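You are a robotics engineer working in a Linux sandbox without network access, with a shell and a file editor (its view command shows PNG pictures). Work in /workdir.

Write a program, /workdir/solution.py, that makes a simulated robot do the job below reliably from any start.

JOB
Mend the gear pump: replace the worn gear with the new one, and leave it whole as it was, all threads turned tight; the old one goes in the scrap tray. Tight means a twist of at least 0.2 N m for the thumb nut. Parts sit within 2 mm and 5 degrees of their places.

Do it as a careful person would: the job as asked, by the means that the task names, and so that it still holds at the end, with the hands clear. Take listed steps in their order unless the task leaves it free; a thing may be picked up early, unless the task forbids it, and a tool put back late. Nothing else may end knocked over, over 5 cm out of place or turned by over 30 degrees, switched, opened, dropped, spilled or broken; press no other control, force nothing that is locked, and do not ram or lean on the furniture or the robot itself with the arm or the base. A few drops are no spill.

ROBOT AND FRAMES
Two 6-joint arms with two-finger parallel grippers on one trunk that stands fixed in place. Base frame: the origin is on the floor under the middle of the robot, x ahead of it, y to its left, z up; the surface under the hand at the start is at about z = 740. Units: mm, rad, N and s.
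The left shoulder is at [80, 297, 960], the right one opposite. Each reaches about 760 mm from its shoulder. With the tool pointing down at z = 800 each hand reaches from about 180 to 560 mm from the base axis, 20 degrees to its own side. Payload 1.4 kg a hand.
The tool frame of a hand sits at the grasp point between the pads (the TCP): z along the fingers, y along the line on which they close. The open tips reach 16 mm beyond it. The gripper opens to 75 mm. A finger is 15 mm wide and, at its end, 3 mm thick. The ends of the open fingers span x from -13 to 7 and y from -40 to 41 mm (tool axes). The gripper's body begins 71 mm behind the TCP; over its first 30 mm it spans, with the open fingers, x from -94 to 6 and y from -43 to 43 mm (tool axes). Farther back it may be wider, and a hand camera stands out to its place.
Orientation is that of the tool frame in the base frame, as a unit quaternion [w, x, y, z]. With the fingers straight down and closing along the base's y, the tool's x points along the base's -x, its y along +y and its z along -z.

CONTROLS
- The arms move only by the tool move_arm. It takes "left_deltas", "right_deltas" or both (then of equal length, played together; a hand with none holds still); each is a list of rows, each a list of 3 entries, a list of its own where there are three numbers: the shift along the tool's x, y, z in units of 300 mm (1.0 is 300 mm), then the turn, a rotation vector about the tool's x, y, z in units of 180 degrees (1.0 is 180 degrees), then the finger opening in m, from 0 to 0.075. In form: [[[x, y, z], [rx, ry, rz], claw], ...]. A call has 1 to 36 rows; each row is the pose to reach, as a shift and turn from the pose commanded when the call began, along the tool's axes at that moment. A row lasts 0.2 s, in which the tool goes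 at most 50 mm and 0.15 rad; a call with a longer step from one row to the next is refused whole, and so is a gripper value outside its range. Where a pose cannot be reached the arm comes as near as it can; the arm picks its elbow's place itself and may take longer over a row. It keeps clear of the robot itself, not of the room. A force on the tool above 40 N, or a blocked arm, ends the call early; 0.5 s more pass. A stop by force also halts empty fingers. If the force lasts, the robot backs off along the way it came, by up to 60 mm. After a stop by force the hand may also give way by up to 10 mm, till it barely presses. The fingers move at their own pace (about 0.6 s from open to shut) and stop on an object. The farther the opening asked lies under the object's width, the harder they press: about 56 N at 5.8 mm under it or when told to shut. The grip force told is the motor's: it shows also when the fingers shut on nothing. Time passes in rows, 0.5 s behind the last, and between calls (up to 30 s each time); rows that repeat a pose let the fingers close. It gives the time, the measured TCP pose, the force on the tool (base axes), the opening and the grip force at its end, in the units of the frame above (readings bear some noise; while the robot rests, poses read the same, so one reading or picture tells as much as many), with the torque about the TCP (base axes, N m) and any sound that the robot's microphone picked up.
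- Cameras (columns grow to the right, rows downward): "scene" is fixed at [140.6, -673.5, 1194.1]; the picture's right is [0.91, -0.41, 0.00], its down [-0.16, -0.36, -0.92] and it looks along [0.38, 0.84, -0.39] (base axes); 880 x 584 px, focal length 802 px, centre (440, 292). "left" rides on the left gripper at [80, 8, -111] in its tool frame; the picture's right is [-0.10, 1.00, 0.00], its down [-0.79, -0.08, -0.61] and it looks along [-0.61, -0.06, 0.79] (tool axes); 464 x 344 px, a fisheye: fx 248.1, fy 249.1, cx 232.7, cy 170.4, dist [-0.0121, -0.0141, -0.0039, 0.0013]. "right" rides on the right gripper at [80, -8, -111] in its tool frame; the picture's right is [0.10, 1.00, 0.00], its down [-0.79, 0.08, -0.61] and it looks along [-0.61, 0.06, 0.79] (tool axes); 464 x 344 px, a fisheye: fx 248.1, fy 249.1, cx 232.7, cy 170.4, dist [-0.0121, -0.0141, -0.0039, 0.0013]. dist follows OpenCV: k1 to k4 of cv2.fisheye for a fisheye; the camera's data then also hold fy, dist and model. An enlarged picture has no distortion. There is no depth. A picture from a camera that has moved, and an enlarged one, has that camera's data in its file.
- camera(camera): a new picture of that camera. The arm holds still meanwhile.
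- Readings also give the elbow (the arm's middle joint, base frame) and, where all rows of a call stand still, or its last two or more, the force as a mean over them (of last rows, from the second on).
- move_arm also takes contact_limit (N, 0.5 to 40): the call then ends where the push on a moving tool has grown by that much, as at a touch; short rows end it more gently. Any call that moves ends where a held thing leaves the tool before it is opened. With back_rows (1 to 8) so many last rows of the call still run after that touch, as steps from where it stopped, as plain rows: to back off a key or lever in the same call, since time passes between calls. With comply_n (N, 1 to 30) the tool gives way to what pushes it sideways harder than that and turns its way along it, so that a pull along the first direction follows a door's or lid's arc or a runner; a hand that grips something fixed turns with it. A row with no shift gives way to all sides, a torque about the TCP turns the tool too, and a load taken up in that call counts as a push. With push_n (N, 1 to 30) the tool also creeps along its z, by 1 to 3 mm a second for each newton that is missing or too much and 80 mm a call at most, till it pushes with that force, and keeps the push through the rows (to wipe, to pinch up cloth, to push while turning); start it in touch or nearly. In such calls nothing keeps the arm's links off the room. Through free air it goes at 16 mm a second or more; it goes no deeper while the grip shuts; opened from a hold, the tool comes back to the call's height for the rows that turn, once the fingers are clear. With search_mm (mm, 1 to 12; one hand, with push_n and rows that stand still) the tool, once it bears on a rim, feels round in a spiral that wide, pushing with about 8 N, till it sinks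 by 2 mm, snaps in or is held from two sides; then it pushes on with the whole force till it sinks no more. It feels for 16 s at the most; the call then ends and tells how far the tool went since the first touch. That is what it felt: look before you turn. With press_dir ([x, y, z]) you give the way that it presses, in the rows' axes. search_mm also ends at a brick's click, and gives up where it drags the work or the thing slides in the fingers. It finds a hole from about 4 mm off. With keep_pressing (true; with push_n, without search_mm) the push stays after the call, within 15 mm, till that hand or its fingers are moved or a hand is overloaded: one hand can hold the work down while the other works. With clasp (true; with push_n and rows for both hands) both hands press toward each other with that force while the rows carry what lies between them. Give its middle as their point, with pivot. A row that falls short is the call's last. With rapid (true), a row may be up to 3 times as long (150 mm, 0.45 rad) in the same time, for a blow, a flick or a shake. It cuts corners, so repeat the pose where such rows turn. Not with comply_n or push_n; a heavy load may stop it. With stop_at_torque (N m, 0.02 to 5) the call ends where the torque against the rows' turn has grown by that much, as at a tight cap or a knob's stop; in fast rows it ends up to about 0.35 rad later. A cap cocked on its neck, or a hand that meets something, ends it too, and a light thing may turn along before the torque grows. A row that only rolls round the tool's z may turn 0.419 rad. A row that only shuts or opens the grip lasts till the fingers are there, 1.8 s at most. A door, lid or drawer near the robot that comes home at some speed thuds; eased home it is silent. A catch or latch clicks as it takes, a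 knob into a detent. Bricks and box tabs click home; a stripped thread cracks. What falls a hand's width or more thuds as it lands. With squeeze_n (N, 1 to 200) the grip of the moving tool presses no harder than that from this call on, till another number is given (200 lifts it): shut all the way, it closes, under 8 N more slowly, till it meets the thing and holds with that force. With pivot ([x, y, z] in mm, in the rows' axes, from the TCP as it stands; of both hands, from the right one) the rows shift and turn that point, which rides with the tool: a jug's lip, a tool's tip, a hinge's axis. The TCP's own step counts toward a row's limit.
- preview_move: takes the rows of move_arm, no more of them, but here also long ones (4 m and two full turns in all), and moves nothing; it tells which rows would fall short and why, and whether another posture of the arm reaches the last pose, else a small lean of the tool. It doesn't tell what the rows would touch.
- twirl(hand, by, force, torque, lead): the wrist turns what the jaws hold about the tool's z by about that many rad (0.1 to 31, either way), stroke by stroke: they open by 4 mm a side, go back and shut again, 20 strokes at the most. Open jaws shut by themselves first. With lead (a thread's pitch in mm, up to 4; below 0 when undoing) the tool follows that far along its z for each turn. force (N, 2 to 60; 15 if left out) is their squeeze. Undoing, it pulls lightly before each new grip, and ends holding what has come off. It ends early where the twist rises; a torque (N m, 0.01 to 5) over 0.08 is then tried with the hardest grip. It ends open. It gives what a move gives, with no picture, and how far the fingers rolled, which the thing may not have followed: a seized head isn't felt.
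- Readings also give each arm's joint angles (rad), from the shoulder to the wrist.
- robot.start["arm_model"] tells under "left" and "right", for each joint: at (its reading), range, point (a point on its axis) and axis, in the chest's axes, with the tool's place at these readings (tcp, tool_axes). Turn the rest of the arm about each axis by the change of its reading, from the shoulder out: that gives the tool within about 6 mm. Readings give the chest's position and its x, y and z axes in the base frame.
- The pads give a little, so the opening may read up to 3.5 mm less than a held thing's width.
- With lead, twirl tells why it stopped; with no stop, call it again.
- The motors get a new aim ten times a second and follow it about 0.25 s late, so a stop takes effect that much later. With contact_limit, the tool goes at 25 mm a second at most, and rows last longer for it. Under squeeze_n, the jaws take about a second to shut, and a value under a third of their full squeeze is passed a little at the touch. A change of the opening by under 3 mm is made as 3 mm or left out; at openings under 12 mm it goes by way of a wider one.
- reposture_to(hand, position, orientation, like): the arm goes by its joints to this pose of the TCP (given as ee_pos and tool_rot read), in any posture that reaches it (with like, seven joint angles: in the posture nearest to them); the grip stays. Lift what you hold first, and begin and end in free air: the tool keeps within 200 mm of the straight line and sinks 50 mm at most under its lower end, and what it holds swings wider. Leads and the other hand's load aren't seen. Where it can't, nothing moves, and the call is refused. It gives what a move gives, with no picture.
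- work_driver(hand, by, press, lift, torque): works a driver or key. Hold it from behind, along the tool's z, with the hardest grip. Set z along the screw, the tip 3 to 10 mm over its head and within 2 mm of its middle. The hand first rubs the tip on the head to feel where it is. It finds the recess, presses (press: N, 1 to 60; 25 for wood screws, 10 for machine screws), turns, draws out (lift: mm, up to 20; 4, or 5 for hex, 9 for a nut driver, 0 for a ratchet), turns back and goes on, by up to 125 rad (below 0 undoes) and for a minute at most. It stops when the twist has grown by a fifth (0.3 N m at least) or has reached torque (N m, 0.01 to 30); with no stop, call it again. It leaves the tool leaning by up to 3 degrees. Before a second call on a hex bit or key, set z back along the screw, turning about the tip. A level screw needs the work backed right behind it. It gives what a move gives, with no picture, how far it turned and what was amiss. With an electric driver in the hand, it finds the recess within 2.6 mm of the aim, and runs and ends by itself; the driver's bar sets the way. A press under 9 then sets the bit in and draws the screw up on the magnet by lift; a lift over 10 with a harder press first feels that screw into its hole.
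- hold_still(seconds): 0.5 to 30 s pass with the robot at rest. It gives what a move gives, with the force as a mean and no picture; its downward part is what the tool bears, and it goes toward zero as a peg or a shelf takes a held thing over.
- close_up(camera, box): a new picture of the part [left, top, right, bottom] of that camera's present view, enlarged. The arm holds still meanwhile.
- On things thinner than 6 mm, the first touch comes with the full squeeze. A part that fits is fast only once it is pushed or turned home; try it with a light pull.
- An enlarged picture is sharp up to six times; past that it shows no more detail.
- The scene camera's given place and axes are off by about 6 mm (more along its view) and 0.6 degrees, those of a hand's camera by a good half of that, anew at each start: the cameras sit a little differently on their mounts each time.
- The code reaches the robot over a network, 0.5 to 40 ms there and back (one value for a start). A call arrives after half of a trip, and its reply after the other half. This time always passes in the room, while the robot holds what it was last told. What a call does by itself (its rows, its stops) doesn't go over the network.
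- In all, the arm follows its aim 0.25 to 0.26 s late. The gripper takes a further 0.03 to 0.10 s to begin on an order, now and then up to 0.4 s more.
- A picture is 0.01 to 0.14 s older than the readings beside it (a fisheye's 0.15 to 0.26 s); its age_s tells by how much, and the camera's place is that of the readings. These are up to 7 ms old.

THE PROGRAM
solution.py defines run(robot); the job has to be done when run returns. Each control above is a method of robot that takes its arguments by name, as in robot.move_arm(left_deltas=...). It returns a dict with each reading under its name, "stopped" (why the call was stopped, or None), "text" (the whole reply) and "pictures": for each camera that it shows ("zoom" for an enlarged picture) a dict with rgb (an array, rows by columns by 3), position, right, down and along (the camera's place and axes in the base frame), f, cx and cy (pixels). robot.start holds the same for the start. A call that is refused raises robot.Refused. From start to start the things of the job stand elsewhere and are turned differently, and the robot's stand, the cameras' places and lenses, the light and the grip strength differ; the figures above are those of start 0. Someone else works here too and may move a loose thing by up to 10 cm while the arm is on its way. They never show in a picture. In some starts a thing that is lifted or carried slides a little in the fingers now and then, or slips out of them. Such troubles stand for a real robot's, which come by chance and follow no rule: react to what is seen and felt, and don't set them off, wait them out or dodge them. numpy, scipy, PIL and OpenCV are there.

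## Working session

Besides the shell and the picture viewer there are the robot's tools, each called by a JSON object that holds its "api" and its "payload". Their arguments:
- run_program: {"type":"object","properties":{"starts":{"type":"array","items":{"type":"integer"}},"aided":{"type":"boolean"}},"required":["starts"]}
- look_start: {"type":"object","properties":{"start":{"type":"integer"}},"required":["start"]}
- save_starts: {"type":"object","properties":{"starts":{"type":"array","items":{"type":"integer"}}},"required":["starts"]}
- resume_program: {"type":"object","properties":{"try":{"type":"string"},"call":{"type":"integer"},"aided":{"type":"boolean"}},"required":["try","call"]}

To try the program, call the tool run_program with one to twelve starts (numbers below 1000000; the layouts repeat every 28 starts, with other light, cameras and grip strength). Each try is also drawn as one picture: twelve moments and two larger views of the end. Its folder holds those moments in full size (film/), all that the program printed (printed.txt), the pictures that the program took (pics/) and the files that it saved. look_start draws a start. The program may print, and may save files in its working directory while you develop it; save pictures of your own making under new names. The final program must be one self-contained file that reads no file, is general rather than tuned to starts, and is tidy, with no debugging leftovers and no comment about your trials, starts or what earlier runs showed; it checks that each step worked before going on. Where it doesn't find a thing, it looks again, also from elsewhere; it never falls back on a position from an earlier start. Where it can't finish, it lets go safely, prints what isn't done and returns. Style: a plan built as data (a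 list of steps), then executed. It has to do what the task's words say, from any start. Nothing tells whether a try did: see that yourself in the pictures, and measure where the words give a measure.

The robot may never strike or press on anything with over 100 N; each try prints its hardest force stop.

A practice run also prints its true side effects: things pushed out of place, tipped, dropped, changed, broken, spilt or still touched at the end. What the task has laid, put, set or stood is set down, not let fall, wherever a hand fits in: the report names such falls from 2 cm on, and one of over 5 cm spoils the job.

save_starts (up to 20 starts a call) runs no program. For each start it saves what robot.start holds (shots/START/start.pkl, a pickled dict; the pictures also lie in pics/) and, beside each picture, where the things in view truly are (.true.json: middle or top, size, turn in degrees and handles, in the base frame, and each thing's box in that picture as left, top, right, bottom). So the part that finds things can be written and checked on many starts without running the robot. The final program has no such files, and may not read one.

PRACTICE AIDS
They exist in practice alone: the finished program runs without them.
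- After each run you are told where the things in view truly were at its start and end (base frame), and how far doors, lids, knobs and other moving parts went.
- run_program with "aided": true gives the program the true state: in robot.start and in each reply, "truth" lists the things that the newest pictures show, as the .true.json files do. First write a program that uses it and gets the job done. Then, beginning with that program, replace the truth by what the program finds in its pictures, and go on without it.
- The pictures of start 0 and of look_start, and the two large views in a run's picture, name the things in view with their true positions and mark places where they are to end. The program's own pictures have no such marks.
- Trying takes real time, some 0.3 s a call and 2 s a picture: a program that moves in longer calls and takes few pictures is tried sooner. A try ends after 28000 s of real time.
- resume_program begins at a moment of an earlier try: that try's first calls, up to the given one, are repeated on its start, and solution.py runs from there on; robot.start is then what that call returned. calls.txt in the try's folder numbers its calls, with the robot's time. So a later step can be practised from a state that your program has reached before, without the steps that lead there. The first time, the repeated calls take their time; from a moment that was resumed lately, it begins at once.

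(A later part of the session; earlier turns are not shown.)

```bash
cd /workdir/dev; cat geo.py shapes.py vision.py
```

```text
import contextlib
import copy
import functools
from collections import namedtuple

import cv2
import numpy as np
from scipy import ndimage
from scipy.spatial.transform import Rotation

UP = np.array([0.0, 0.0, 1.0])
TABLE = 740.0


def turn(vector):
    return Rotation.from_rotvec(vector).as_matrix()


def turn_vector(matrix):
    return Rotation.from_matrix(matrix).as_rotvec()


def pose(position=(0, 0, 0), axes=None):
    result = np.eye(4)
    result[:3, 3] = position
    if axes is not None:
        result[:3, :3] = axes
    return result


def upright(position, yaw=0.0):
    return pose(position, turn([0, 0, yaw]))


def inverse(frame):
    return pose(-frame[:3, :3].T @ frame[:3, 3], frame[:3, :3].T)


def apply(frame, points):
    return np.asarray(points, float) @ frame[:3, :3].T + frame[:3, 3]


def shifted(frame, shift):
    return pose(frame[:3, 3] + shift, frame[:3, :3])


def raised(frame, rise):
    return shifted(frame, rise * UP)


def cross(a, b):
    return np.array([a[1] * b[2] - a[2] * b[1], a[2] * b[0] - a[0] * b[2], a[0] * b[1] - a[1] * b[0]])


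def unit(vector):
    vector = np.asarray(vector, float)
    return vector / (np.linalg.norm(vector, axis=-1, keepdims=True) + 1e-12)


def yaw_of(frame):
    return np.arctan2(frame[1, 0] - frame[0, 1], frame[0, 0] + frame[1, 1])


def tilt_of(frame):
    return np.degrees(np.arccos(np.clip(frame[2, 2], -1, 1)))


def wrap(angle, period=2 * np.pi):
    return (angle + period / 2) % period - period / 2


# ---------------------------------------------------------------- shapes

def arc(x, y, radius, start=0, end=360):
    angles = np.radians(np.linspace(start, end, max(4, int(abs(end - start) / 10)), endpoint=end - start != 360))
    return np.c_[x + radius * np.cos(angles), y + radius * np.sin(angles)]


def mirrored(quarter):
    half = np.vstack([quarter, (quarter * [-1, 1])[::-1]])
    return np.vstack([half, -half])


def rounded_box(half_x, half_y, radius):
    return mirrored(arc(half_x - radius, half_y - radius, radius, 0, 90))


class Shape:
    """A rigid thing: the edges that a picture shows of it, and the room that it fills."""

    def __init__(self, low, high, centre):
        self.box = np.array([low, high], float)
        self.low = self.box[0] - 1
        self.grid = np.zeros(np.ceil(np.array(high) - self.low + 2).astype(int)[::-1], np.uint8)
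        self.centre = np.array(centre, float)
        self.radius = np.linalg.norm(np.maximum(np.array(high) - self.centre, self.centre - low))
        self.points, self.tangents, self.rods = np.zeros((0, 3)), np.zeros((0, 3)), []
        self.field = None

    def line(self, corners, spacing=2.0):
        corners = np.asarray(corners, float)
        steps = np.diff(corners, axis=0)
        run = np.r_[0, np.cumsum(np.linalg.norm(steps, axis=1))]
        count = max(2, int(run[-1] / spacing))
        at = (np.arange(count) + 0.5) * run[-1] / count
        self.points = np.vstack([self.points, np.stack([np.interp(at, run, c) for c in corners.T], 1)])
        self.tangents = np.vstack([self.tangents, unit(steps[np.searchsorted(run, at) - 1])])

    def ring(self, outline, z, spacing=2.0):
        closed = np.vstack([outline, outline[:1]])
        self.line(np.c_[closed, np.full(len(closed), z)], spacing)

    def fill(self, outline, z0, z1, value=1):
        layer = np.zeros(self.grid.shape[1:], np.uint8)
        cv2.fillPoly(layer, [np.round((outline - self.low[:2]) * 16).astype(np.int32)], 1, shift=4)
        if value:
            layer = cv2.erode(layer, cv2.getStructuringElement(cv2.MORPH_CROSS, (3, 3)))
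        margin = 0.9 if value else -0.9
        heights = self.low[2] + np.arange(len(self.grid))
        for k in np.flatnonzero((heights >= z0 + margin - 1) & (heights <= z1 - margin)):
            self.grid[k][layer > 0] = value

    def rod(self, x, y, radius, z0, z1):
        self.fill(arc(x, y, radius), z0, z1)
        self.rods.append((x, y, radius, z0, z1))

    def edges(self, eye):
        """Points and tangents of the edges, with the outlines of round parts as seen from eye."""
        points, tangents = [self.points], [self.tangents]
        for x, y, radius, z0, z1 in self.rods:
            heights = np.arange(z0 + 1, z1 - 0.5, 1.2)
            away = np.hypot(eye[0] - x, eye[1] - y)
            if away > 2 * radius:
                for side in (-1, 1):
                    angle = np.arctan2(eye[1] - y, eye[0] - x) + side * np.arccos(radius / away)
                    points.append([[x + radius * np.cos(angle), y + radius * np.sin(angle), z] for z in heights])
                    tangents.append(np.tile(UP, (len(heights), 1)))
        return np.vstack(points), np.vstack(tangents)

    def distance(self, points):
        """About how far the points lie from the shape."""
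        if self.field is None:
            self.field = ndimage.distance_transform_edt(self.grid == 0).astype(np.float32) - 1
        cell = np.clip(np.rint(points - self.low), 0, np.array(self.grid.shape[::-1]) - 1).astype(np.int32)
        return np.hypot(self.field[cell[:, 2], cell[:, 1], cell[:, 0]], np.linalg.norm(points - self.low - cell, axis=1))

    def contains(self, points):
        cell = np.rint(points - self.low).astype(np.int32)
        inside = np.all((cell >= 0) & (cell < self.grid.shape[::-1]), axis=-1)
        cell = cell[inside]
        inside[inside] = self.grid[cell[:, 2], cell[:, 1], cell[:, 0]] > 0
        return inside

    def hides(self, points, eye):
        """Which of the points (in this shape's frame) it hides from the eye."""
        way = unit(eye - points)
        nearest = np.sum((self.centre - points) * way, 1)
        chord = self.radius ** 2 - np.sum((points + way * nearest[:, None] - self.centre) ** 2, 1)
        half = np.sqrt(np.maximum(chord, 0))
        near = (chord > 0) & (nearest + half > 1.5)
        hidden = np.zeros(len(points), bool)
        if near.any():
            first = np.maximum(nearest - half, 1.5)[near]
            depths = first[:, None] + np.arange(0, min(2 * self.radius, 130), 1.5)
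            hidden[near] = self.contains(points[near, None] + depths[..., None] * way[near, None]).any(1)
        return hidden


STUDS = [(-27, -46), (27, -46), (27, 46), (-27, 46)]
BORES = [(0, -18), (0, 18)]
GEAR_SEAT, PLATE_SEAT, COVER_SEAT, NUT_SEAT = 11, 42, 50, 58
OUTLINE = mirrored(np.vstack([[[28.0, 28.5]], arc(27, 46, 9.5, -28, 118), [[10.3, 46.1]]]))
TOOTH = [(13.8, -2.1), (16, -2.35), (18, -1.95), (20.9, -0.6), (20.9, 0.6), (18, 1.95), (16, 2.35), (13.8, 2.1)]
TEETH = np.vstack([np.array(TOOTH) @ turn([0, 0, k * np.pi / 6])[:2, :2].T for k in range(12)])


def make_housing():
    shape = Shape((-55, -80, 0), (55, 80, 72), (0, 0, 30))
    base = rounded_box(54.7, 79.7, 2)
    shape.fill(base, 0, 6)
    shape.ring(base, 5.6, 3)
    for x in (-44, 44):
        for y in (-69, 69):
            shape.ring(arc(x, y, 5.2), 8, 2)
    shape.fill(OUTLINE, 6, 42)
    shape.ring(OUTLINE, 41.7, 3)
    for x, y in STUDS:
        shape.rod(x, y, 3, 42, 69.5)
        shape.ring(arc(x, y, 2), 70, 1)
    for x, y in BORES:
        shape.fill(arc(x, y, 22), 22, 42, 0)
        pocket = arc(x, y, 22.1, -54.5, 234.5) if y > 0 else arc(x, y, 22.1, 125.5, 414.5)
        shape.line(np.c_[pocket, np.full(len(pocket), 41.9)], 2.5)
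    for z in np.arange(10, 34):
        for side in (-1, 1):
            shape.fill(rounded_box(12, np.sqrt(13 ** 2 - (z - 21.5) ** 2), 1) + [40 * side, 0], z, z + 1.8)
    return shape


def make_plate():
    shape = Shape((-37, -56, 0), (37, 56, 8), (0, 0, 4))
    shape.fill(OUTLINE, 0, 8)
    shape.ring(OUTLINE, 7.7, 2.5)
    shape.ring(OUTLINE, 0.3, 3)
    for (x, y), radius in [(stud, 3.7) for stud in STUDS] + [(bore, 6.4) for bore in BORES]:
        shape.fill(arc(x, y, radius), 0, 8, 0)
        shape.ring(arc(x, y, radius), 7.8, 1.2)
    return shape


def make_cover():
    shape = Shape((-37, -56, 0), (37, 56, 22), (0, 0, 8))
    boss = rounded_box(12.6, 30.6, 12.6)
    shape.fill(OUTLINE, 0, 8)
    shape.fill(boss, 8, 22)
    shape.ring(OUTLINE, 7.7, 2.5)
    shape.ring(OUTLINE, 0.3, 3)
    shape.ring(boss, 21.7, 2)
    shape.ring(rounded_box(13, 31, 13), 8.1, 2)
    for x, y in STUDS:
        shape.fill(arc(x, y, 3.7), 0, 8, 0)
        shape.ring(arc(x, y, 3.9), 7.8, 1.2)
    for x, y in BORES:
        shape.fill(arc(x, y, 6.2), 0, 16, 0)
        shape.ring(arc(x, y, 6.3), 0.2, 1.2)
    return shape


def make_nut():
    shape = Shape((-13, -13, 0), (13, 13, 24), (0, 0, 18))
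    shape.rod(0, 0, 7.5, 0, 15)
    shape.rod(0, 0, 12.7, 15, 24)
    shape.ring(arc(0, 0, 12.5), 23.8, 1.5)
    shape.ring(arc(0, 0, 3.4), 24, 1.0)
    shape.ring(arc(0, 0, 12.7), 15.2, 1.5)
    shape.ring(arc(0, 0, 7.4), 0.3, 1.0)
    return shape


def make_gear():
    shape = Shape((-22, -22, 0), (22, 22, 55), (0, 0, 24))
    shape.fill(TEETH, 11, 31)
    shape.rod(0, 0, 6, 0, 11)
    shape.rod(0, 0, 6, 31, 54)
    for z in (11.1, 30.9):
        shape.ring(TEETH, z, 1.8)
    for z, radius in ((0.5, 5.6), (11, 6), (31, 6), (54.6, 5.6)):
        shape.ring(arc(0, 0, radius), z, 1.2)
    for x, y in arc(0, 0, 20.9)[::3]:
        shape.line([[x, y, 12], [x, y, 30]], 3)
    return shape


def make_tray():
    shape = Shape((-66, -51, 0), (66, 51, 28), (0, 0, 20))
    outer, inner = rounded_box(64.7, 49.7, 12), rounded_box(62.2, 47.2, 9.5)
    shape.fill(outer, 0, 28)
    shape.fill(inner, 4, 28, 0)
    for outline, z in ((outer, 27.6), (inner, 27.6), (outer, 0.8)):
        shape.ring(outline, z, 3)
    return shape


def make_holder():
    shape = Shape((-96, -26, 0), (96, 26, 18), (0, 0, 12))
    outline = rounded_box(94.8, 24.8, 4)
    shape.fill(outline, 0, 18)
    for z in (0.4, 17.7):
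        shape.ring(outline, z, 3)
    for x in (-70, 0, 70):
        shape.ring(arc(x, 0, 7), 18, 2)
    return shape


HOUSING, PLATE, COVER, NUT = make_housing(), make_plate(), make_cover(), make_nut()
GEAR, TRAY, HOLDER = make_gear(), make_tray(), make_holder()


def make_finger(side):
    """The room that a finger fills, in tool axes, with its pad on y = 0."""
    shape = Shape((-95, -27, -72), (9, 27, 18), (-15, 0, -20))
    for z in np.arange(-72, 17):
        back = np.interp(z, [-52, -28, -4, 7, 16], [-94, -40, -21.5, -13.5, -5.5])
        outer = np.interp(z, [-54, -31, -11.6, 16], [24, 15.8, 7.7, 3]) + 1.5
        shape.fill(np.array([[8.3, -1.5], [8.3, outer], [back, outer], [back, -1.5]]) * [1, side], z, z + 1.8)
    return shape


def make_open_tips():
    """The outline of the wide open fingers as the hand's own camera sees it."""
    shape = Shape((-1, -1, 9), (1, 1, 11), (0, 0, 10))
    for side in (-1, 1):
        for corners, spacing in [([[6.5, 15.8, -31], [6.5, 7.7, -11.6], [6.5, 5.9, -1.3], [6.5, 2.95, 14.8]], 1.2),
                                 ([[6.5, 2.9, 15.1], [6.5, 2.3, 15.9], [6.5, 1.5, 15.9], [6.5, 0, 15]], 0.4),
                                 ([[6.5, 0, 15], [-4, 0, 15.1], [-12, 0, 7.1], [-20, 0, -4]], 1.5)]:
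            shape.line((np.array(corners) + [0, 37.5, 0]) * [1, side, 1], spacing)
    return shape


FINGERS, OPEN_TIPS = {side: make_finger(side) for side in (-1, 1)}, make_open_tips()


def fingers(width):
    return [(FINGERS[side], pose([0, side * width / 2, 0])) for side in (-1, 1)]


def box_points(low, high, counts):
    return np.stack(np.meshgrid(*[np.linspace(*ends) for ends in zip(low, high, counts)]), -1).reshape(-1, 3)


PORT_CAPS = [box_points((47 * side, -13, 8), (53 * side, 13, 35), (2, 2, 2)) for side in (-1, 1)]


@functools.lru_cache(64)
def hand_points(opening):
    """Points on the outside of the hand, in tool axes; those of its body and camera lie a little beyond it."""
    points = [box_points((-98, -52, -100), (12, 52, -50), (6, 6, 2)), box_points((55, -32, -140), (106, 32, -88), (3, 4, 3)),
              box_points((-88, -48, -220), (0, 48, -130), (3, 3, 3))]
    for z in (16, 11.5, 7, 1.5, -4, -10, -16, -22, -28, -40, -52):
        back = np.interp(z, [-52, -28, -4, 7, 16], [-90, -38, -20, -12, -4])
        outer = np.interp(z, [-52, -28, -16, -4, 16], [24, 15, 10, 6.5, 3])
        finger = box_points((back, opening / 2, z), (6.5, opening / 2 + outer, z), (int(3 - back / 10), 2, 1))
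        points += [finger, finger * [1, -1, 1]]
    return np.vstack(points)


# ---------------------------------------------------------------- pictures

class View:
    """A picture with its camera's lens and its place in the room."""

    def __init__(self, picture, place):
        self.rgb, self.place = picture.get("rgb"), place
        self.focal = np.array([picture["f"], picture.get("fy", picture["f"])], float)
        self.middle = np.array([picture["cx"], picture["cy"]], float)
        self.dist = picture.get("dist")
        self.eye = place[:3, 3]
        self.tensors, self.weights = {}, 1.0

    def heeding(self, weights):
        """The same picture, with its edges counting only as much as each pixel's weight."""
        view = copy.copy(self)
        view.tensors, view.weights = {}, weights
        return view

    def seen_from(self, place):
        """The same picture, with the camera's place given in another frame."""
        view = copy.copy(self)
        view.place, view.eye = place, place[:3, 3]
        return view

    def bend(self, angle):
        return 1 + sum(k * angle ** (2 * n + 2) for n, k in enumerate(self.dist))

    def project(self, points):
        local = (np.asarray(points, float) - self.eye) @ self.place[:3, :3]
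        if self.dist is None:
            return local[..., :2] / np.maximum(local[..., 2:], 1) * self.focal + self.middle
        off = np.linalg.norm(local[..., :2], axis=-1, keepdims=True) + 1e-9
        angle = np.minimum(np.arctan2(off, local[..., 2:]), 1.5)
        return local[..., :2] / off * angle * self.bend(angle) * self.focal + self.middle

    def rays(self, pixels):
        flat = (np.asarray(pixels, float) - self.middle) / self.focal
        if self.dist is None:
            local = np.concatenate([flat, np.ones_like(flat[..., :1])], -1)
        else:
            angle = off = np.linalg.norm(flat, axis=-1, keepdims=True) + 1e-9
            for _ in range(6):
                angle = off / self.bend(angle)
            local = np.concatenate([flat / off * np.sin(angle), np.cos(angle)], -1)
        return unit(local) @ self.place[:3, :3].T

    def at_height(self, pixels, z):
        rays = self.rays(pixels)
        return self.eye + rays * (z - self.eye[2]) / np.minimum(rays[..., 2:], -1e-3)

    def shows(self, pixels, margin=3):
        height, width = self.rgb.shape[:2]
        return np.all((pixels > margin) & (pixels < [width - 1 - margin, height - 1 - margin]), -1)

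    def scale(self, point):
        """Pixels to the millimetre at a point."""
        return self.focal[0] / np.linalg.norm(point - self.eye)

    def tensor(self, blur):
        if blur not in self.tensors:
            smooth = cv2.GaussianBlur(np.sqrt(self.rgb.astype(np.float32) + 12) * 24, (0, 0), blur)
            smooth += 0.7 * (smooth - smooth.mean(2, keepdims=True))
            gx, gy = (cv2.Sobel(smooth, cv2.CV_32F, *order, ksize=3) * (blur / 8) for order in ((1, 0), (0, 1)))
            self.tensors[blur] = np.dstack([part.mean(2) * self.weights ** 2 for part in (gx * gx - gy * gy, 2 * gx * gy)])
        return self.tensors[blur]

    def edge_strength(self, pixels, normals, blur):
        """How sharply the colour changes along the normals; below zero where it changes more across them."""
        values = sample(self.tensor(blur), pixels)
        nx, ny = normals[..., 0], normals[..., 1]
        along = values[..., 0] * (nx * nx - ny * ny) + values[..., 1] * 2 * nx * ny
        return np.sign(along) * np.sqrt(np.abs(along))


def sample(image, pixels):
    grid = (np.asarray(pixels) - 0.5).astype(np.float32).reshape(-1, pixels.shape[-2], 2)
    values = cv2.remap(image, grid, None, cv2.INTER_LINEAR)
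    return values.reshape(pixels.shape[:-1] + image.shape[2:])


def visible_edges(view, parts, frame, blockers):
    """The edge points of parts (pairs of shape and pose within frame) that the view can see, in that frame."""
    eye = apply(inverse(frame), view.eye)
    points, tangents = [], []
    for shape, place in parts:
        own, along = shape.edges(apply(inverse(place), eye))
        points.append(apply(place, own))
        tangents.append(along @ place[:3, :3].T)
    points, tangents = np.vstack(points), np.vstack(tangents)
    world = apply(frame, points)
    seen = view.shows(view.project(world))
    for shape, place in [(shape, frame @ place) for shape, place in parts] + list(blockers):
        back = inverse(place)
        seen[seen] = ~shape.hides(apply(back, world[seen]), apply(back, view.eye))
    return points[seen], tangents[seen]


def image_edges(view, frame, points, tangents):
    pixels = view.project(apply(frame, points))
    along = unit(view.project(apply(frame, points + 0.2 * tangents)) - pixels)
    return pixels, along[..., ::-1] * [1, -1]


def nudged(frame, change, centre):
    """The frame shifted by change[:3] and turned by change[3:] about its point centre (room axes)."""
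    axes = turn(change[3:]) @ frame[:3, :3]
    return pose(apply(frame, centre) + change[:3] - axes @ centre, axes)


def edge_candidates(view, pixels, normals, reach, blur, keep=5):
    offsets = np.arange(-np.ceil(reach) - 1, np.ceil(reach) + 1.5)
    strength = view.edge_strength(pixels[:, None] + offsets[:, None] * normals[:, None], normals[:, None], blur).clip(0)
    before, here, after = strength[:, :-2], strength[:, 1:-1], strength[:, 2:]
    peak = (here > before) & (here >= after)
    weight = np.where(peak, here ** 2 / (here ** 2 + 3.0 ** 2) * np.minimum(1, 0.6 + here / 40), 0)
    where = offsets[1:-1] + np.where(peak, 0.5 * (after - before) / (2 * here - before - after + 1e-6), 0)
    best = np.argsort(-weight, 1)[:, :keep]
    return np.take_along_axis(where, best, 1), np.take_along_axis(weight, best, 1)


class Fit:
    def __init__(self, frame, score=0.0, count=0, centre=None, information=None):
        self.frame, self.score, self.count, self.centre, self.information = frame, score, count, centre, information


def align(views, parts, frame, prior, spread, blockers=(), widths=(2.5, 1.2, 0.6, 0.35)):
    """Moves frame till the parts' edges lie on the edges in the views.

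    prior is the expected frame and spread its doubt (three shifts in mm, three turns in degrees).
    The score tells which share of the visible edge points found an edge.
    """
    centre = np.mean([apply(place, shape.centre) for shape, place in parts], 0)
    stiffness = np.diag(1 / np.r_[spread[:3], np.radians(spread[3:])] ** 2)
    fit = Fit(frame)
    for stage, width in enumerate(widths):
        if stage % 2 == 0:
            edges = [visible_edges(view, parts, frame, blockers) for view in views]
        slopes, places, weights, blurs = [], [], [], []
        for view, (points, tangents) in zip(views, edges):
            if len(points) < 5:
                continue
            scale = view.scale(apply(frame, centre))
            pixels, normals = image_edges(view, frame, points, tangents)
            moved = [view.project(apply(nudged(frame, step, centre), points)) for step in np.eye(6) * 1e-3]
            slopes.append(np.sum((np.array(moved) - pixels) * normals, 2).T * 1e3 / scale)
            blur = 1.0 if scale < 4 else 1.6
            where, weight = edge_candidates(view, pixels, normals, max(3 * width * scale, 4), blur)
            places.append(where / scale)
            weights.append(weight)
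            blurs.append(np.full((len(points), 1), 0.5 / scale))
        if not slopes:
            return Fit(frame)
        slopes, places, weights, blurs = (np.vstack(item) for item in (slopes, places, weights, blurs))
        drift = np.r_[apply(frame, centre) - apply(prior, centre), turn_vector(frame[:3, :3] @ prior[:3, :3].T)]
        change = np.zeros(6)
        for sigma in width * np.array([1, 1, 0.9, 0.8, 0.7, 0.7]):
            variance = sigma ** 2 + blurs ** 2
            match = weights * np.exp(-(places - (slopes @ change)[:, None]) ** 2 / (2 * variance))
            share = match / (match.sum(1, keepdims=True) + 0.15) / (variance * 6)
            information = slopes.T @ (slopes * share.sum(1, keepdims=True))
            change = np.linalg.solve(information + stiffness, slopes.T @ (share * places).sum(1) - stiffness @ drift)
        frame = nudged(frame, change, centre)
        near = np.exp(-(places - (slopes @ change)[:, None]) ** 2 / (2 * (0.4 ** 2 + blurs ** 2)))
        fit = Fit(frame, float((weights * near).max(1).mean()), len(slopes), centre, information)
    return fit


def shift_scores(view, parts, frame, shifts, blockers, step, most=160):
    """How well the parts' edges meet the view's at each shift of frame, blurred to suit the step between the shifts."""
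    points, tangents = visible_edges(view, parts, frame, blockers)
    if len(points) < 10:
        return np.zeros(len(shifts), np.float32)
    pick = np.linspace(0, len(points) - 1, min(len(points), most)).astype(int)
    _, normals = image_edges(view, frame, points[pick], tangents[pick])
    world = apply(frame, points[pick])
    blur = float(np.clip(np.round(0.6 * step * view.scale(world.mean(0))), 1, 6))
    strength = view.edge_strength(view.project(world + shifts[:, None]), normals, blur)
    return (strength / (np.abs(strength) + 4)).mean(1).astype(np.float32)


def best_shifts(view, parts, frame, reach, blockers=(), step=1.5, most=160):
    """The level shifts of frame, within reach, at which its edges best meet the view's: (score, frame) pairs."""
    line = np.arange(-np.ceil(reach / step), np.ceil(reach / step) + 1) * step
    shifts = np.stack(np.meshgrid(line, line, [0.0]), -1).reshape(-1, 3)
    scores = shift_scores(view, parts, frame, shifts, blockers, step, most).reshape(len(line), -1)
    peaks = np.flatnonzero((scores >= cv2.dilate(scores, np.ones((5, 5), np.uint8))) & (scores > 0))
    return [(scores.flat[k], shifted(frame, shifts[k])) for k in peaks[np.argsort(-scores.flat[peaks])][:3]]


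def search(views, parts, guesses, reach, spread, blockers=(), step=1.5, tries=4, widths=(2.5, 1.2, 0.6, 0.35)):
    """The best fit near any of the guessed frames."""
    starts = [item for guess in guesses for item in best_shifts(views[0], parts, guess, reach, blockers, step)]
    starts.sort(key=lambda item: -item[0])
    fits = [align(views, parts, frame, frame, spread, blockers, widths) for _, frame in starts[:tries]]
    return max(fits, key=lambda fit: fit.score, default=Fit(guesses[0]))
```

```bash
cd /workdir/dev; cat arm.py things.py
```

```text
# ---------------------------------------------------------------- arms

class Trouble(Exception):
    """Something did not go as planned."""


def tool_pose(point, yaw, pitch=0.0, depth=0.0):
    """The tool pointing down at a point, depth beyond its TCP, with the wrist tipped by pitch to its camera's side."""
    axes = turn([0, 0, yaw]) @ turn([0, -pitch, 0]) @ np.diag([-1.0, 1.0, -1.0])
    return pose(point - depth * axes[:, 2], axes)


def difference(to, since):
    return np.r_[to[:3, 3] - since[:3, 3], turn_vector(to[:3, :3] @ since[:3, :3].T)]


def displaced(frame, change):
    return pose(frame[:3, 3] + change[:3], turn(change[3:]) @ frame[:3, :3])


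def nearest_on(way, frame):
    """The pose on a way of poses that is nearest to frame."""
    weights, poses = np.array([1, 1, 1, 60, 60, 60]) ** 2, []
    for start, end in zip(way, way[1:]):
        step = difference(end, start)
        share = (difference(frame, start) * weights) @ step / ((step * weights) @ step + 1e-9)
        poses.append(displaced(start, np.clip(share, 0, 1) * step))
    return min(poses, key=lambda item: difference(frame, item) ** 2 @ weights)


class Arm:
    """One arm. Its motors' readings are off from the true pose; sights of a landmark correct them.

    The error has lasting offsets and a passing play, each of the six joints and of the place, and
    three entries for the landmark's own place and yaw. The joints are springs: the command leads the
    goal by as much as the effort (a force at the held thing) asks for, and by a trim against friction.
    """

    OFFSETS = np.r_[np.radians([0.7, 1.0, 1.2, 2.5, 2.0, 4.0]), 4.0, 4.0, 5.0]
    PLAY = np.r_[np.radians([0.15, 0.1, 0.15, 0.4, 0.3, 0.3]), 0.5, 0.5, 0.5]
    STIFFNESS = np.array([80, 80, 80, 40, 10, 10]) * 1e3

    def __init__(self, robot, side):
        self.robot, self.side = robot, side
        self.sign = 1 if side == "left" else -1
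        self.base = np.array([60.0, 300.0 * self.sign, robot.start["chest position"][2]])
        right, along = unit([-0.098 * self.sign, 0.9952, 0]), unit([-0.6093, -0.06 * self.sign, 0.7907])
        self.mount = pose([80.5, 8 * self.sign, -110.5], np.c_[right, np.cross(along, right), along])
        self.lens = robot.start["pictures"][side]
        self.take_readings(robot.start)
        self.command = self.goal = self.read
        self.opening = min(self.width, 75.0)
        self.trim, self.effort, self.lever = np.zeros(6), np.zeros(3), np.zeros(3)
        self.held = self.held_width = self.hold = self.landmark = None
        self.table_colours = []
        self.parked = self.hold_seen = False
        self.error = np.zeros(21)
        self.doubt = np.diag(np.r_[self.OFFSETS, self.PLAY, 0, 0, 0] ** 2)
        self.last_sight = self.read
        self.learn(self.sensitivity(self.read, self.read[:3, 3]), np.zeros(6), np.diag([6.0, 6, 6, 9, 9, 9]) ** 2)

    def take_readings(self, reply):
        w, *xyz = reply[self.side + "_tool_rot"]
        self.read = pose(reply[self.side + "_ee_pos"], Rotation.from_quat([*xyz, w]).as_matrix())
        self.force = np.array(reply[self.side + "_force"], float)
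        self.torque = np.array(reply[self.side + "_torque"], float)
        self.width = float(reply[self.side + "_gripper_width"])
        self.joints = list(reply[self.side + "_joint angles"])

    def links(self, read):
        """Axes and points of the joints at a pose, and how far (mm) that pose lies within the arm's limits."""
        x, _, z = read[:3, :3].T
        wrist = read[:3, 3] - 44 * x - 166.4 * z
        out = unit((wrist - self.base) * [1, 1, 0])
        across = cross(UP, out)
        swing = unit(cross(z, across))
        pitch = wrist - 74 * cross(across, swing)
        shoulder = self.base + 20 * out
        span = np.linalg.norm(pitch - shoulder)
        slope = np.arctan2((pitch - shoulder) @ UP, (pitch - shoulder) @ out)
        slope += np.arccos(np.clip((264 ** 2 + span ** 2 - 252.3 ** 2) / (2 * 264 * span), -1, 1))
        elbow = shoulder + 264 * (np.cos(slope) * out + np.sin(slope) * UP)
        bend = np.arctan2(cross(pitch - elbow, wrist - pitch) @ across, (pitch - elbow) @ (wrist - pitch)) - 0.24
        roll = np.arctan2(cross(x, -swing) @ z, -x @ swing)
        slack = min(516.3 - span, span - 150, (1.45 - abs(bend + self.error[3])) * 150, (2.059 - abs(roll)) * 100)
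        axes, points = [UP, across, across, across, swing, z], [self.base, shoulder, elbow, pitch, wrist, wrist]
        return np.array(axes), np.array(points), slack

    def sensitivity(self, read, point):
        axes, points, _ = self.links(read)
        slopes = np.hstack([np.vstack([np.cross(axes, point - points).T, axes.T]), np.eye(6, 3)])
        return np.hstack([slopes, slopes, np.zeros((6, 3))])

    def true_for(self, read):
        return displaced(read, self.sensitivity(read, read[:3, 3]) @ self.error)

    def read_for(self, true):
        read = true
        for _ in range(3):
            read = displaced(true, -self.sensitivity(read, read[:3, 3]) @ self.error)
        return read

    @property
    def tool(self):
        return self.true_for(self.read)

    @property
    def aim(self):
        return self.true_for(self.goal)

    @property
    def table_colour(self):
        return np.median(self.table_colours, 0)

    def slack(self, true):
        return self.links(self.read_for(true))[2]

    def bearing(self, point):
        return np.arctan2(point[1] - self.base[1], point[0] - self.base[0])

    def heading(self, frame):
        """The hand's yaw, counted within the range of its wrist."""
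        middle = self.bearing(frame[:3, 3])
        return middle + wrap(np.arctan2(-frame[0, 1], frame[1, 1]) - middle)

    def within_reach(self, true, margin=5):
        inward = unit((self.base - true[:3, 3]) * [1, 1, 0])
        tries = (shifted(true, inward * step) for step in range(0, 300, 6))
        return next((item for item in tries if self.slack(item) > margin), true)

    def learn(self, slopes, miss, noise):
        moved = difference(self.read, self.last_sight)
        kept = np.exp(-(np.linalg.norm(moved[:3]) + 200 * np.linalg.norm(moved[3:])) / 400 - 0.15)
        fade = np.r_[np.ones(9), np.full(9, kept), np.ones(3)]
        self.doubt = self.doubt * np.outer(fade, fade) + np.diag(np.r_[np.zeros(9), self.PLAY ** 2, 0, 0, 0] * (1 - fade ** 2))
        miss = miss + slopes @ (self.error * (1 - fade))
        gain = self.doubt @ slopes.T @ np.linalg.inv(slopes @ self.doubt @ slopes.T + noise)
        self.error = self.error * fade + gain @ miss
        self.doubt = self.doubt - gain @ slopes @ self.doubt
        self.last_sight = self.read

    def set_landmark(self, frame):
        self.landmark = upright([*frame[:2, 3], TABLE], yaw_of(frame))
        self.doubt[18:, :] = self.doubt[:, 18:] = 0
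        self.doubt[18:, 18:] = np.diag([40.0, 40.0, 0.3]) ** 2

    def anchor(self, fit):
        """Corrects the arm, and the landmark's place, from a fit of the landmark."""
        point = apply(fit.frame, fit.centre)
        miss = np.r_[apply(self.landmark, fit.centre) - point, difference(self.landmark, fit.frame)[3:]]
        noise = np.linalg.inv(fit.information + np.eye(6) * 1e-3) + np.diag(np.r_[0.1, 0.1, 0.15, [0.002] * 3] ** 2)
        slopes = self.sensitivity(self.read, point)
        slopes[[0, 1, 5], [18, 19, 20]] = -1
        self.learn(slopes, miss, noise)
        x, y, yaw = self.error[18:]
        self.landmark = nudged(self.landmark, np.array([x, y, 0, 0, 0, yaw]), fit.centre)
        self.error[18:] = 0

    def command_for(self, goal):
        slopes = self.sensitivity(goal, goal[:3, 3])[:, :6]
        wrench = np.r_[self.effort, cross(goal[:3, :3] @ self.lever, self.effort)]
        return displaced(goal, self.trim + slopes @ (slopes.T @ wrench / self.STIFFNESS))

    def send(self, commands, opening=None, **options):
        """Plays poses of the motors, one a row; returns why they were cut short, if they were."""
        self.opening = self.opening if opening is None else float(np.clip(opening, 0, 75))
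        poses = [self.command]
        for command in commands:
            start, step = poses[-1], difference(command, poses[-1])
            count = int(max(np.linalg.norm(step[:3]) / 48, np.linalg.norm(step[3:]) / 0.148)) + 1
            poses += [displaced(start, step * (k + 1) / count) for k in range(count)]
        for first in range(1, len(poses), 36):
            way = poses[first - 1:first + 36]
            steps = [inverse(way[0]) @ command for command in way[1:]]
            rows = [[list(step[:3, 3] / 300), list(turn_vector(step[:3, :3]) / np.pi), self.opening / 1000] for step in steps]
            reply = self.robot.move_arm(**{self.side + "_deltas": rows}, **options)
            self.take_readings(reply)
            self.command = way[-1]
            if reply["stopped"] or "approached as far as" in reply["text"] or "ound" in reply["text"]: log('   STOP', self.side, short(reply)[:400])  #DEV
            if reply["stopped"] or "approached as far as" in reply["text"]:
                self.command = self.goal = self.read
                if "the commanded pose is now the measured one" not in reply["text"]:
                    self.take_up_command(nearest_on(way, self.read))
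                if reply["stopped"] and "torque grew" not in reply["stopped"]:
                    self.pause(1)
                    raise Trouble(f"the {self.side} arm {reply['stopped']}")
                self.check_hold()
                return reply["stopped"] or "out of reach"
        self.check_hold()
        return None

    def take_up_command(self, guess):
        """After rows that fell short it isn't told what the motors now aim at: this gives them a known aim nearby."""
        inward = unit((self.base - self.read[:3, 3]) * [1, 1, 0])
        for command in (shifted(self.read, inward * step) for step in (0, 3, 10)):
            x, y, z, w = Rotation.from_matrix(command[:3, :3]).as_quat()
            with contextlib.suppress(self.robot.Refused):
                self.take_readings(self.robot.reposture_to(
                    hand=self.side, position=list(command[:3, 3]), orientation=[w, x, y, z], like=self.joints))
                self.command = self.goal = command
                return
        log('   RESYNC REFUSED')  #DEV
        self.command = guess

    def check_hold(self):
        if self.held and self.width < self.held_width - 5:
            thing, self.held = self.held, None
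            log('   SLIP', thing.name, 'at', (self.tool @ self.hold)[:3, 3], 'since', round(_R[0].t - getattr(self, 't0', 0), 1), 'from', thing.frame[:3, 3], 'call', _R[0].n)  #DEV
            thing.frame, thing.lost, thing.astray = self.tool @ self.hold, True, True
            self.relax()
            raise Trouble(f"the {thing.name} slipped out of the fingers")

    def way(self, start, end, pace=30, depth=0, swing=0.14):
        """True poses, a row apart, that take the point at depth along a straight line."""
        points = [apply(frame, [0, 0, depth]) for frame in (start, end)]
        yaws = [self.heading(frame) for frame in (start, end)]
        tips = [turn([0, 0, -yaw]) @ frame[:3, :3] for yaw, frame in zip(yaws, (start, end))]
        tipping = turn_vector(tips[1] @ tips[0].T)
        angle = np.hypot(yaws[1] - yaws[0], np.linalg.norm(tipping))
        count = int(np.ceil(max(np.linalg.norm(points[1] - points[0]) / pace, angle / swing, 1e-3)))
        poses = []
        for share in np.arange(1, count + 1) / count:
            axes = turn([0, 0, yaws[0] + share * (yaws[1] - yaws[0])]) @ turn(share * tipping) @ tips[0]
            poses.append(pose(points[0] + share * (points[1] - points[0]) - depth * axes[:, 2], axes))
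        return poses

    def move(self, *targets, opening=None, pace=30, depth=0, swing=0.14, **options):
        poses = [self.aim]
        for target in targets:
            poses += self.way(poses[-1], target, pace, depth, swing)
        commands = [self.command_for(self.read_for(frame)) for frame in poses[1:]]
        self.goal = self.read_for(poses[-1])
        return self.send(commands + commands[-1:], opening, **options)

    def settle(self, *targets, within=1.5, height=2.0, tries=5, **options):
        """Moves through free air and works off what sag and friction leave of the way."""
        stopped, trim = self.move(*targets, **options), self.trim
        for count in range(tries + 1):
            miss = difference(self.goal, self.read)
            near = max(np.linalg.norm(miss[:2]), np.linalg.norm(miss[3:]) * 50) < within and abs(miss[2]) < height
            if stopped or near or count == tries:
                break
            self.trim = self.trim + 0.7 * miss
            self.trim /= max(1, np.linalg.norm(self.trim[:3]) / 22, np.linalg.norm(self.trim[3:]) / 0.08)
            stopped = self.send([self.command_for(self.goal)])
        log('    settle', count, near, dd(miss), 'trim', dd(self.trim))  #DEV
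        if not stopped and not near and np.linalg.norm(miss[:3]) > 4.5:
            self.trim = trim
            stopped = self.send([self.command_for(self.goal)])
        return stopped

    def exert(self, *efforts):
        """Changes the force that the hand exerts, a row for each value, without changing its goal."""
        commands = []
        for self.effort in np.array(efforts, float):
            commands.append(self.command_for(self.goal))
        return self.send(commands)

    def relax(self):
        """Takes the place where the hand has got to for its goal, so that it doesn't jump when it lets go."""
        self.goal = self.read
        self.exert(np.zeros(3))

    def pause(self, seconds=0.5):
        self.take_readings(self.robot.hold_still(seconds=seconds))
        self.check_hold()

    def grip(self, opening):
        return self.send([self.command_for(self.goal)], opening)

    def wide_view(self):
        return View(self.robot.camera(camera=self.side)["pictures"][self.side], self.tool @ self.mount)

    def close_view(self, points, margin):
        """An enlarged picture of some points in the room, with a margin (mm) about them."""
        place = self.tool @ self.mount
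        lens = View(self.lens, place)
        pixels, border = lens.project(points), margin * lens.scale(points.mean(0))
        size = np.array(lens.rgb.shape[1::-1])
        low = np.clip(pixels.min(0) - border, 0, size - 40)
        high = np.clip(pixels.max(0) + border, low + 40, size)
        return View(self.robot.close_up(camera=self.side, box=[*map(int, low), *map(int, high)])["pictures"]["zoom"], place)

    def fingers(self):
        return [(shape, self.tool @ place) for shape, place in fingers(self.width)]

    def calibrate(self):
        """Finds how the camera sits on its mount from the open fingertips; tells if both were seen well."""
        view = self.close_view(apply(self.tool, OPEN_TIPS.points), 14)
        guesses = [pose([0, 0, depth]) for depth in range(-16, 17, 4)]
        fit = search([view.seen_from(self.mount)], [(OPEN_TIPS, pose())], guesses, 18, [6, 6, 6, 0.2, 0.2, 0.2], step=1, tries=14)
        if fit.score > 0.75:
            self.mount = inverse(fit.frame) @ self.mount
        log('calibrate', self.side, round(fit.score, 2), self.mount[:3, 3])  #DEV
        return fit.score > 0.75


# ---------------------------------------------------------------- things

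# A grip suits a range of tilts (degrees). The fingers open by play more than its width, close at a height on the
# thing's axis or by aside beside it, across that axis unless endwise, and their tips reach below that point.
# They may meet a flat thing at a slant (degrees) where the hand can't lean as far as it does.
Grip = namedtuple("Grip", "tilts height width below endwise aside slant play", defaults=[False, 0, 0, 20])
NUT_GRIPS = [Grip((0, 135), 19.5, 25, 8), Grip((135, 180), 7, 15, 5), Grip((15, 150), 19.5, 25, 3), Grip((55, 125), 12, 24, 7, True)]
GEAR_GRIPS = [Grip((0, 60), 46, 12, 11), Grip((60, 180), 21, 41, 10), Grip((15, 130), 44, 12, 4), Grip((40, 180), 21, 41, 3),
              Grip((120, 180), 5, 12, 3)]
PLATE_GRIPS = [Grip((0, 90), 5.5, 56, 3.5), Grip((10, 90), 4, 56, 3, slant=14), Grip((20, 90), 4, 56, 3, slant=26)]
COVER_GRIPS = [Grip((0, 90), 18.5, 26, 8.5), *PLATE_GRIPS, Grip((90, 180), 4, 56, 8, aside=14), Grip((90, 180), 4, 56, 4, slant=20)]

# tint: hue against the table's (redness, blueness); period: the turn after which it looks the same;
# rests: the tilts in which it can lie; topples: tilts from which it sinks to one of those; weight in N;
# grips: the best first; entry: how far it slides into its seat; tinted: the heights between which it has its tint.
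Kind = namedtuple("Kind", "shape tint period rests topples weight grips entry tinted", defaults=[(0,), (), 0, [None], 0, (-1, 99)])
BLUE, RED, BRASS, BROWN, BEIGE, GREY = (-0.08, 0.12), (0.3, -0.02), (0.07, -0.22), (0.15, -0.15), (0.05, -0.11), None
KINDS = {
    "pump": Kind(HOUSING, BLUE, np.pi),
    "gear holder": Kind(HOLDER, BLUE, np.pi),
    "scrap tray": Kind(TRAY, RED, np.pi),
    "cover": Kind(COVER, GREY, np.pi, (0, 180), (20, 72), 5.0, COVER_GRIPS, 20),
    "wear plate": Kind(PLATE, BEIGE, np.pi, (0,), (20,), 1.0, PLATE_GRIPS, 28),
    "thumb nut": Kind(NUT, BRASS, 0, (0, 71, 90, 180), (108,), 0.6, NUT_GRIPS, 12),
    "worn gear": Kind(GEAR, BROWN, np.pi / 6, (0, 38, 90, 123), (108,), 2.3, GEAR_GRIPS, 20),
}
KINDS["new gear"] = KINDS["worn gear"]._replace(tint=BRASS, tinted=(10.5, 31.5))
KINDS["sound gear"] = KINDS["worn gear"]._replace(tint=GREY)
TURNED_OVER = pose([0, 0, 8], turn([0, np.pi, 0]))


class Thing:
    """frame is where it was last seen, and seat its pose in the pump for as long as it sits there.

    It is astray from a fall till it rests on the bare table or in the hand again.
    """

    def __init__(self, name, seat=None):
        self.name, self.kind, self.seat = name, KINDS[name], seat
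        self.shape, self.round = self.kind.shape, self.kind.period < 1
        self.parts = [(self.shape, pose())]
        self.frame, self.grip = None, self.kind.grips[0]
        self.lost, self.astray, self.failed_grasps = seat is None, False, []

    @property
    def middle(self):
        return apply(self.frame, self.shape.centre)

    @property
    def face_up(self):
        """Its frame, turned over if it lies upside down."""
        return self.frame @ TURNED_OVER if tilt_of(self.frame) > 90 else self.frame

    def resting(self, axes, point):
        """Its frame when it rests with these axes on a level top, with its centre over point."""
        centre, lowest = axes @ self.shape.centre, (self.shape.points @ axes[2]).min()
        return pose(np.asarray(point) - [centre[0], centre[1], lowest if axes[2, 2] < 0.99 else 0], axes)

    def poses(self, point):
        """All the ways in which it may rest at a point, in coarse steps."""
        for tilt in np.radians(self.kind.rests):
            yaws = np.radians(range(0, 360, 15)) if np.sin(tilt) > 0.1 else [0]
            for yaw in yaws:
                for phase in np.arange(0, self.kind.period or 0.1, np.radians(15 if yaw or tilt else 7.5)):
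                    yield self.resting(turn([0, 0, yaw]) @ turn([0, tilt, 0]) @ turn([0, 0, phase]), point)

    def tumbles(self):
        """All the ways in which a fall may have left it turned, in coarse steps."""
        for tilt in np.radians(range(0, 181 if self.round else 76, 15)):
            for lean in np.linspace(0, 2 * np.pi, max(1, int(24 * np.sin(tilt))), endpoint=False):
                for spin in np.arange(0, max(self.kind.period - 0.1, 0.1), np.radians(15)):
                    yield turn([tilt * np.cos(lean), tilt * np.sin(lean), 0]) @ turn([0, 0, spin])

    def cloud(self, frame):
        return apply(frame, np.vstack([apply(place, shape.points[::3]) for shape, place in self.parts]))

    def grips(self):
        """The grips that suit it as it lies: with wide open fingers first, then for tight places."""
        suited = [grip for grip in self.kind.grips if grip.tilts[0] <= tilt_of(self.frame) <= grip.tilts[1]]
        return [grip._replace(play=play) for grip in suited for play in (20, 9)]

    def opening(self):
        return min(75, self.grip.width + self.grip.play)

    def grasp(self, yaw, pitch, rise=0.0):
        """The tool's pose for taking it, with the yaw nearest to the given one at which the fingers fit it."""
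        grip, lean, slant = self.grip, None, 0
        if not self.round:
            slant = np.clip(np.arcsin(self.face_up[2, 0]), -np.radians(grip.slant), np.radians(grip.slant))
            face = self.face_up @ pose(axes=turn([0, slant, 0]))
            yaw += wrap(yaw_of(face) + np.pi / 2 - yaw, np.pi)
            lean = face[:3, :3] @ turn([0, 0, -yaw_of(face)]) if tilt_of(face) > 3 else None
        elif 15 < tilt_of(self.frame) < 165:
            yaw += wrap(np.arctan2(self.frame[1, 2], self.frame[0, 2]) + grip.endwise * np.pi / 2 - yaw, np.pi)
        below = grip.below + grip.width / 2 * abs(np.sin(slant))
        depth = 16 - (below - max(6.5 * np.sin(pitch), -4 * np.sin(pitch))) / np.cos(pitch)
        point = [-grip.aside * np.cos(yaw), -grip.aside * np.sin(yaw), rise]
        return pose(apply(self.frame, [0, 0, grip.height]), lean) @ tool_pose(point, yaw, pitch, depth)


class Spot:
    """A place on a level top, where a thing is to rest at a tilt (degrees), turned in any way."""

    period, hover = 0, 30

    def __init__(self, point, tilt=0):
        self.point, self.tilt = np.array(point, float), tilt

    def frame_for(self, thing, frame):
        hinge = unit(cross(UP, frame[:3, 2]))
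        return thing.resting(turn(hinge * np.radians(self.tilt - tilt_of(frame))) @ frame[:3, :3], self.point)


class Seat:
    """A part's pose in the pump; it also fits there when turned by a multiple of period."""

    def __init__(self, pump, local, period):
        self.pump, self.local, self.period = pump, local, period
        self.hover = 80 - local[2, 3]

    @property
    def point(self):
        return apply(self.pump.frame, self.local[:3, 3])

    def frame_for(self, thing, frame):
        off = wrap(yaw_of(self.pump.frame @ self.local) - yaw_of(frame), self.period) if self.period else 0
        return upright(self.point, yaw_of(frame) + off)


# ---------------------------------------------------------------- the table from above

CELL = 4.0
CELLS = np.stack(np.meshgrid(np.arange(160, 740, CELL), np.arange(-620, 640, CELL), [TABLE], indexing="ij"), -1)[:, :, 0]


def log_colours(view):
    return np.log(cv2.GaussianBlur(view.rgb.astype(np.float32), (0, 0), 0.8) + 8)


def uncovered(view, clouds):
    """For each pixel, whether none of the convex clouds of points covers it."""
    free = np.ones(view.rgb.shape[:2], np.uint8)
    for cloud in clouds:
        cv2.fillConvexPoly(free, cv2.convexHull(np.rint(view.project(cloud)).astype(np.int32)), 0)
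    return cv2.erode(free, np.ones((7, 7), np.uint8)).astype(np.float32)


def table_colour(view, hidden):
    pixels = view.project(CELLS[8:-40:3, 50:-10:3])
    return np.median(sample(log_colours(view), pixels)[sample(uncovered(view, hidden), pixels) > 0.9], 0)


def tints(view, table, hidden=()):
    """For each pixel: redness, blueness and lightness against the table's colour, and whether it is free of the hidden clouds."""
    colour = log_colours(view) - table
    return np.dstack([colour[..., 0] - colour[..., 1], colour[..., 2] - colour[..., 1], colour.mean(2), uncovered(view, hidden)])


def from_above(view, image, height):
    return sample(image, view.project(CELLS + height * UP))


def looks_bare(tint):
    return (np.hypot(tint[..., 0], tint[..., 1]) < 0.05) & (tint[..., 2] > -0.4) & (tint[..., 2] < 0.25)


def colour_match(tint, kind):
    along = tint[..., :2] @ unit(kind.tint)
    match = np.clip(along / np.linalg.norm(kind.tint), 0, 1) * (along > 0.85 * np.hypot(tint[..., 0], tint[..., 1]))
    if kind.tint in (BRASS, BROWN):
        dull = np.degrees(np.arctan2(tint[..., 0], -tint[..., 1])) - 12 * tint[..., 2] > 40
        match *= dull == (kind.tint is BROWN)
    return match


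def tinted(points, kind):
    return points[(points[:, 2] > kind.tinted[0]) & (points[:, 2] < kind.tinted[1])]


def colour_share(views, table, thing, frame, blockers):
    """Which share of what the views show of a thing in this frame has its colour."""
    matches = [[]]
    for view in views:
        points = tinted(visible_edges(view, thing.parts, frame, blockers)[0], thing.kind)
        if len(points):
            tint = sample(tints(view, table), view.project(apply(frame, 0.8 * points + 0.2 * thing.shape.centre))[None])[0]
            matches.append(np.hypot(tint[:, 0], tint[:, 1]) < 0.07 if thing.kind.tint is GREY else colour_match(tint, thing.kind) > 0.4)
    return np.concatenate(matches).sum() / max(1, sum(map(len, matches)))


def likely_places(view, tint, kind, allowed, keep=3):
    """In which of the allowed cells a thing of this kind may lie, going by its colour and size: the best points first."""
    if kind.tint is GREY:
        match = np.clip(np.abs(tint[..., 2] - cv2.blur(tint[..., 2], (61, 61))) / 0.15, 0, 1)
    else:
        match = colour_match(tint, kind)
    match = from_above(view, (match * tint[..., 3]).astype(np.float32), min(kind.shape.centre[2], 22))
    half = kind.shape.box[1, :2] - 3
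    steps = np.arange(-np.ceil(half.max() / CELL) - 6, np.ceil(half.max() / CELL) + 7) * CELL
    offsets = np.stack(np.meshgrid(steps, steps, indexing="ij"), -1)
    yaws = np.radians(np.arange(-90, 90, 10)) if kind.period > 1 else [0.0]
    scores = []
    for yaw in yaws:
        beyond = (np.abs(offsets @ turn([0, 0, yaw])[:2, :2]) - half).max(-1)
        inside, around = beyond < 0, (beyond > 6) & (beyond < 20)
        scores.append(cv2.filter2D(match, -1, inside / inside.sum() - around / around.sum(), borderType=cv2.BORDER_CONSTANT))
    best = np.max(scores, 0)
    peaks = np.argwhere((best >= cv2.dilate(best, np.ones((11, 11), np.uint8))) & (best > 0.15) & allowed)
    peaks = sorted(map(tuple, peaks), key=lambda cell: -best[cell])[:keep]
    return [CELLS[cell] for cell in peaks]


def blobs(views, signs, points, size, keep=3):
    """Those of the points, at least size apart, at which most of the views' signs show the colour."""
    scores = np.zeros(len(points))
    for view, sign in zip(views, signs):
        blurred = cv2.GaussianBlur(sign.clip(0), (0, 0), size / 4 * view.scale(points.mean(0)))
        scores += np.sqrt(ndimage.map_coordinates(blurred, view.project(points).T[::-1], order=1))
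    found = []
    while len(found) < keep and scores.max() > 1.2:
        found.append(points[scores.argmax()])
        scores[np.linalg.norm(points - found[-1], axis=1) < size] = 0
    return found


def silhouette_fits(views, signs, thing, point):
    """For each way it may be turned, the frame near point in which a thing best covers its colour: (score, frame) pairs."""
    shape, half = thing.shape, int(thing.shape.radius / 2) + 4
    body = tinted(np.argwhere(shape.grid[::2, ::2, ::2])[:, ::-1] * 2 + shape.low, thing.kind) - shape.centre
    grid = np.stack(np.meshgrid(*[np.arange(-half, half + 1) * 2.0] * 2), -1)
    shifts, patches = box_points([-12] * 3, [12] * 3, [13] * 3), []
    for view, sign in zip(views, signs):
        ray = point - view.eye
        across = unit(cross(ray, view.place[:3, 1]))
        plane = np.array([across, cross(unit(ray), across)])
        patches.append((sample(sign, view.project(point + grid @ plane)), plane.T / 2, ray / (ray @ ray)))
    for axes in thing.tumbles():
        scores, turned = np.zeros(len(shifts)), body @ axes.T
        for patch, plane, depth in patches:
            columns, rows = np.int32(turned @ plane / (1 + turned @ depth)[:, None] + half + 0.5).clip(0, 2 * half).T
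            silhouette = np.zeros_like(patch)
            silhouette[rows, columns] = 1
            covered = cv2.filter2D(patch, -1, silhouette, borderType=cv2.BORDER_CONSTANT)
            scores += sample(covered, (shifts @ plane + half + 0.5)[None])[0]
        yield scores.max(), pose(point + shifts[scores.argmax()] - axes @ shape.centre, axes)


def hand_clouds(tool, opening):
    """The hand as three convex clouds of points: its body and its fingers."""
    points = hand_points(opening)
    fingers = points[(points[:, 2] > -53) & (np.abs(points[:, 1]) < opening / 2 + 25)]
    body = box_points((-98, -54, -100), (8, 54, -64), (4, 6, 2))
    return [apply(tool, cloud) for cloud in (body, fingers[fingers[:, 1] >= 0], fingers[fingers[:, 1] <= 0])]
```

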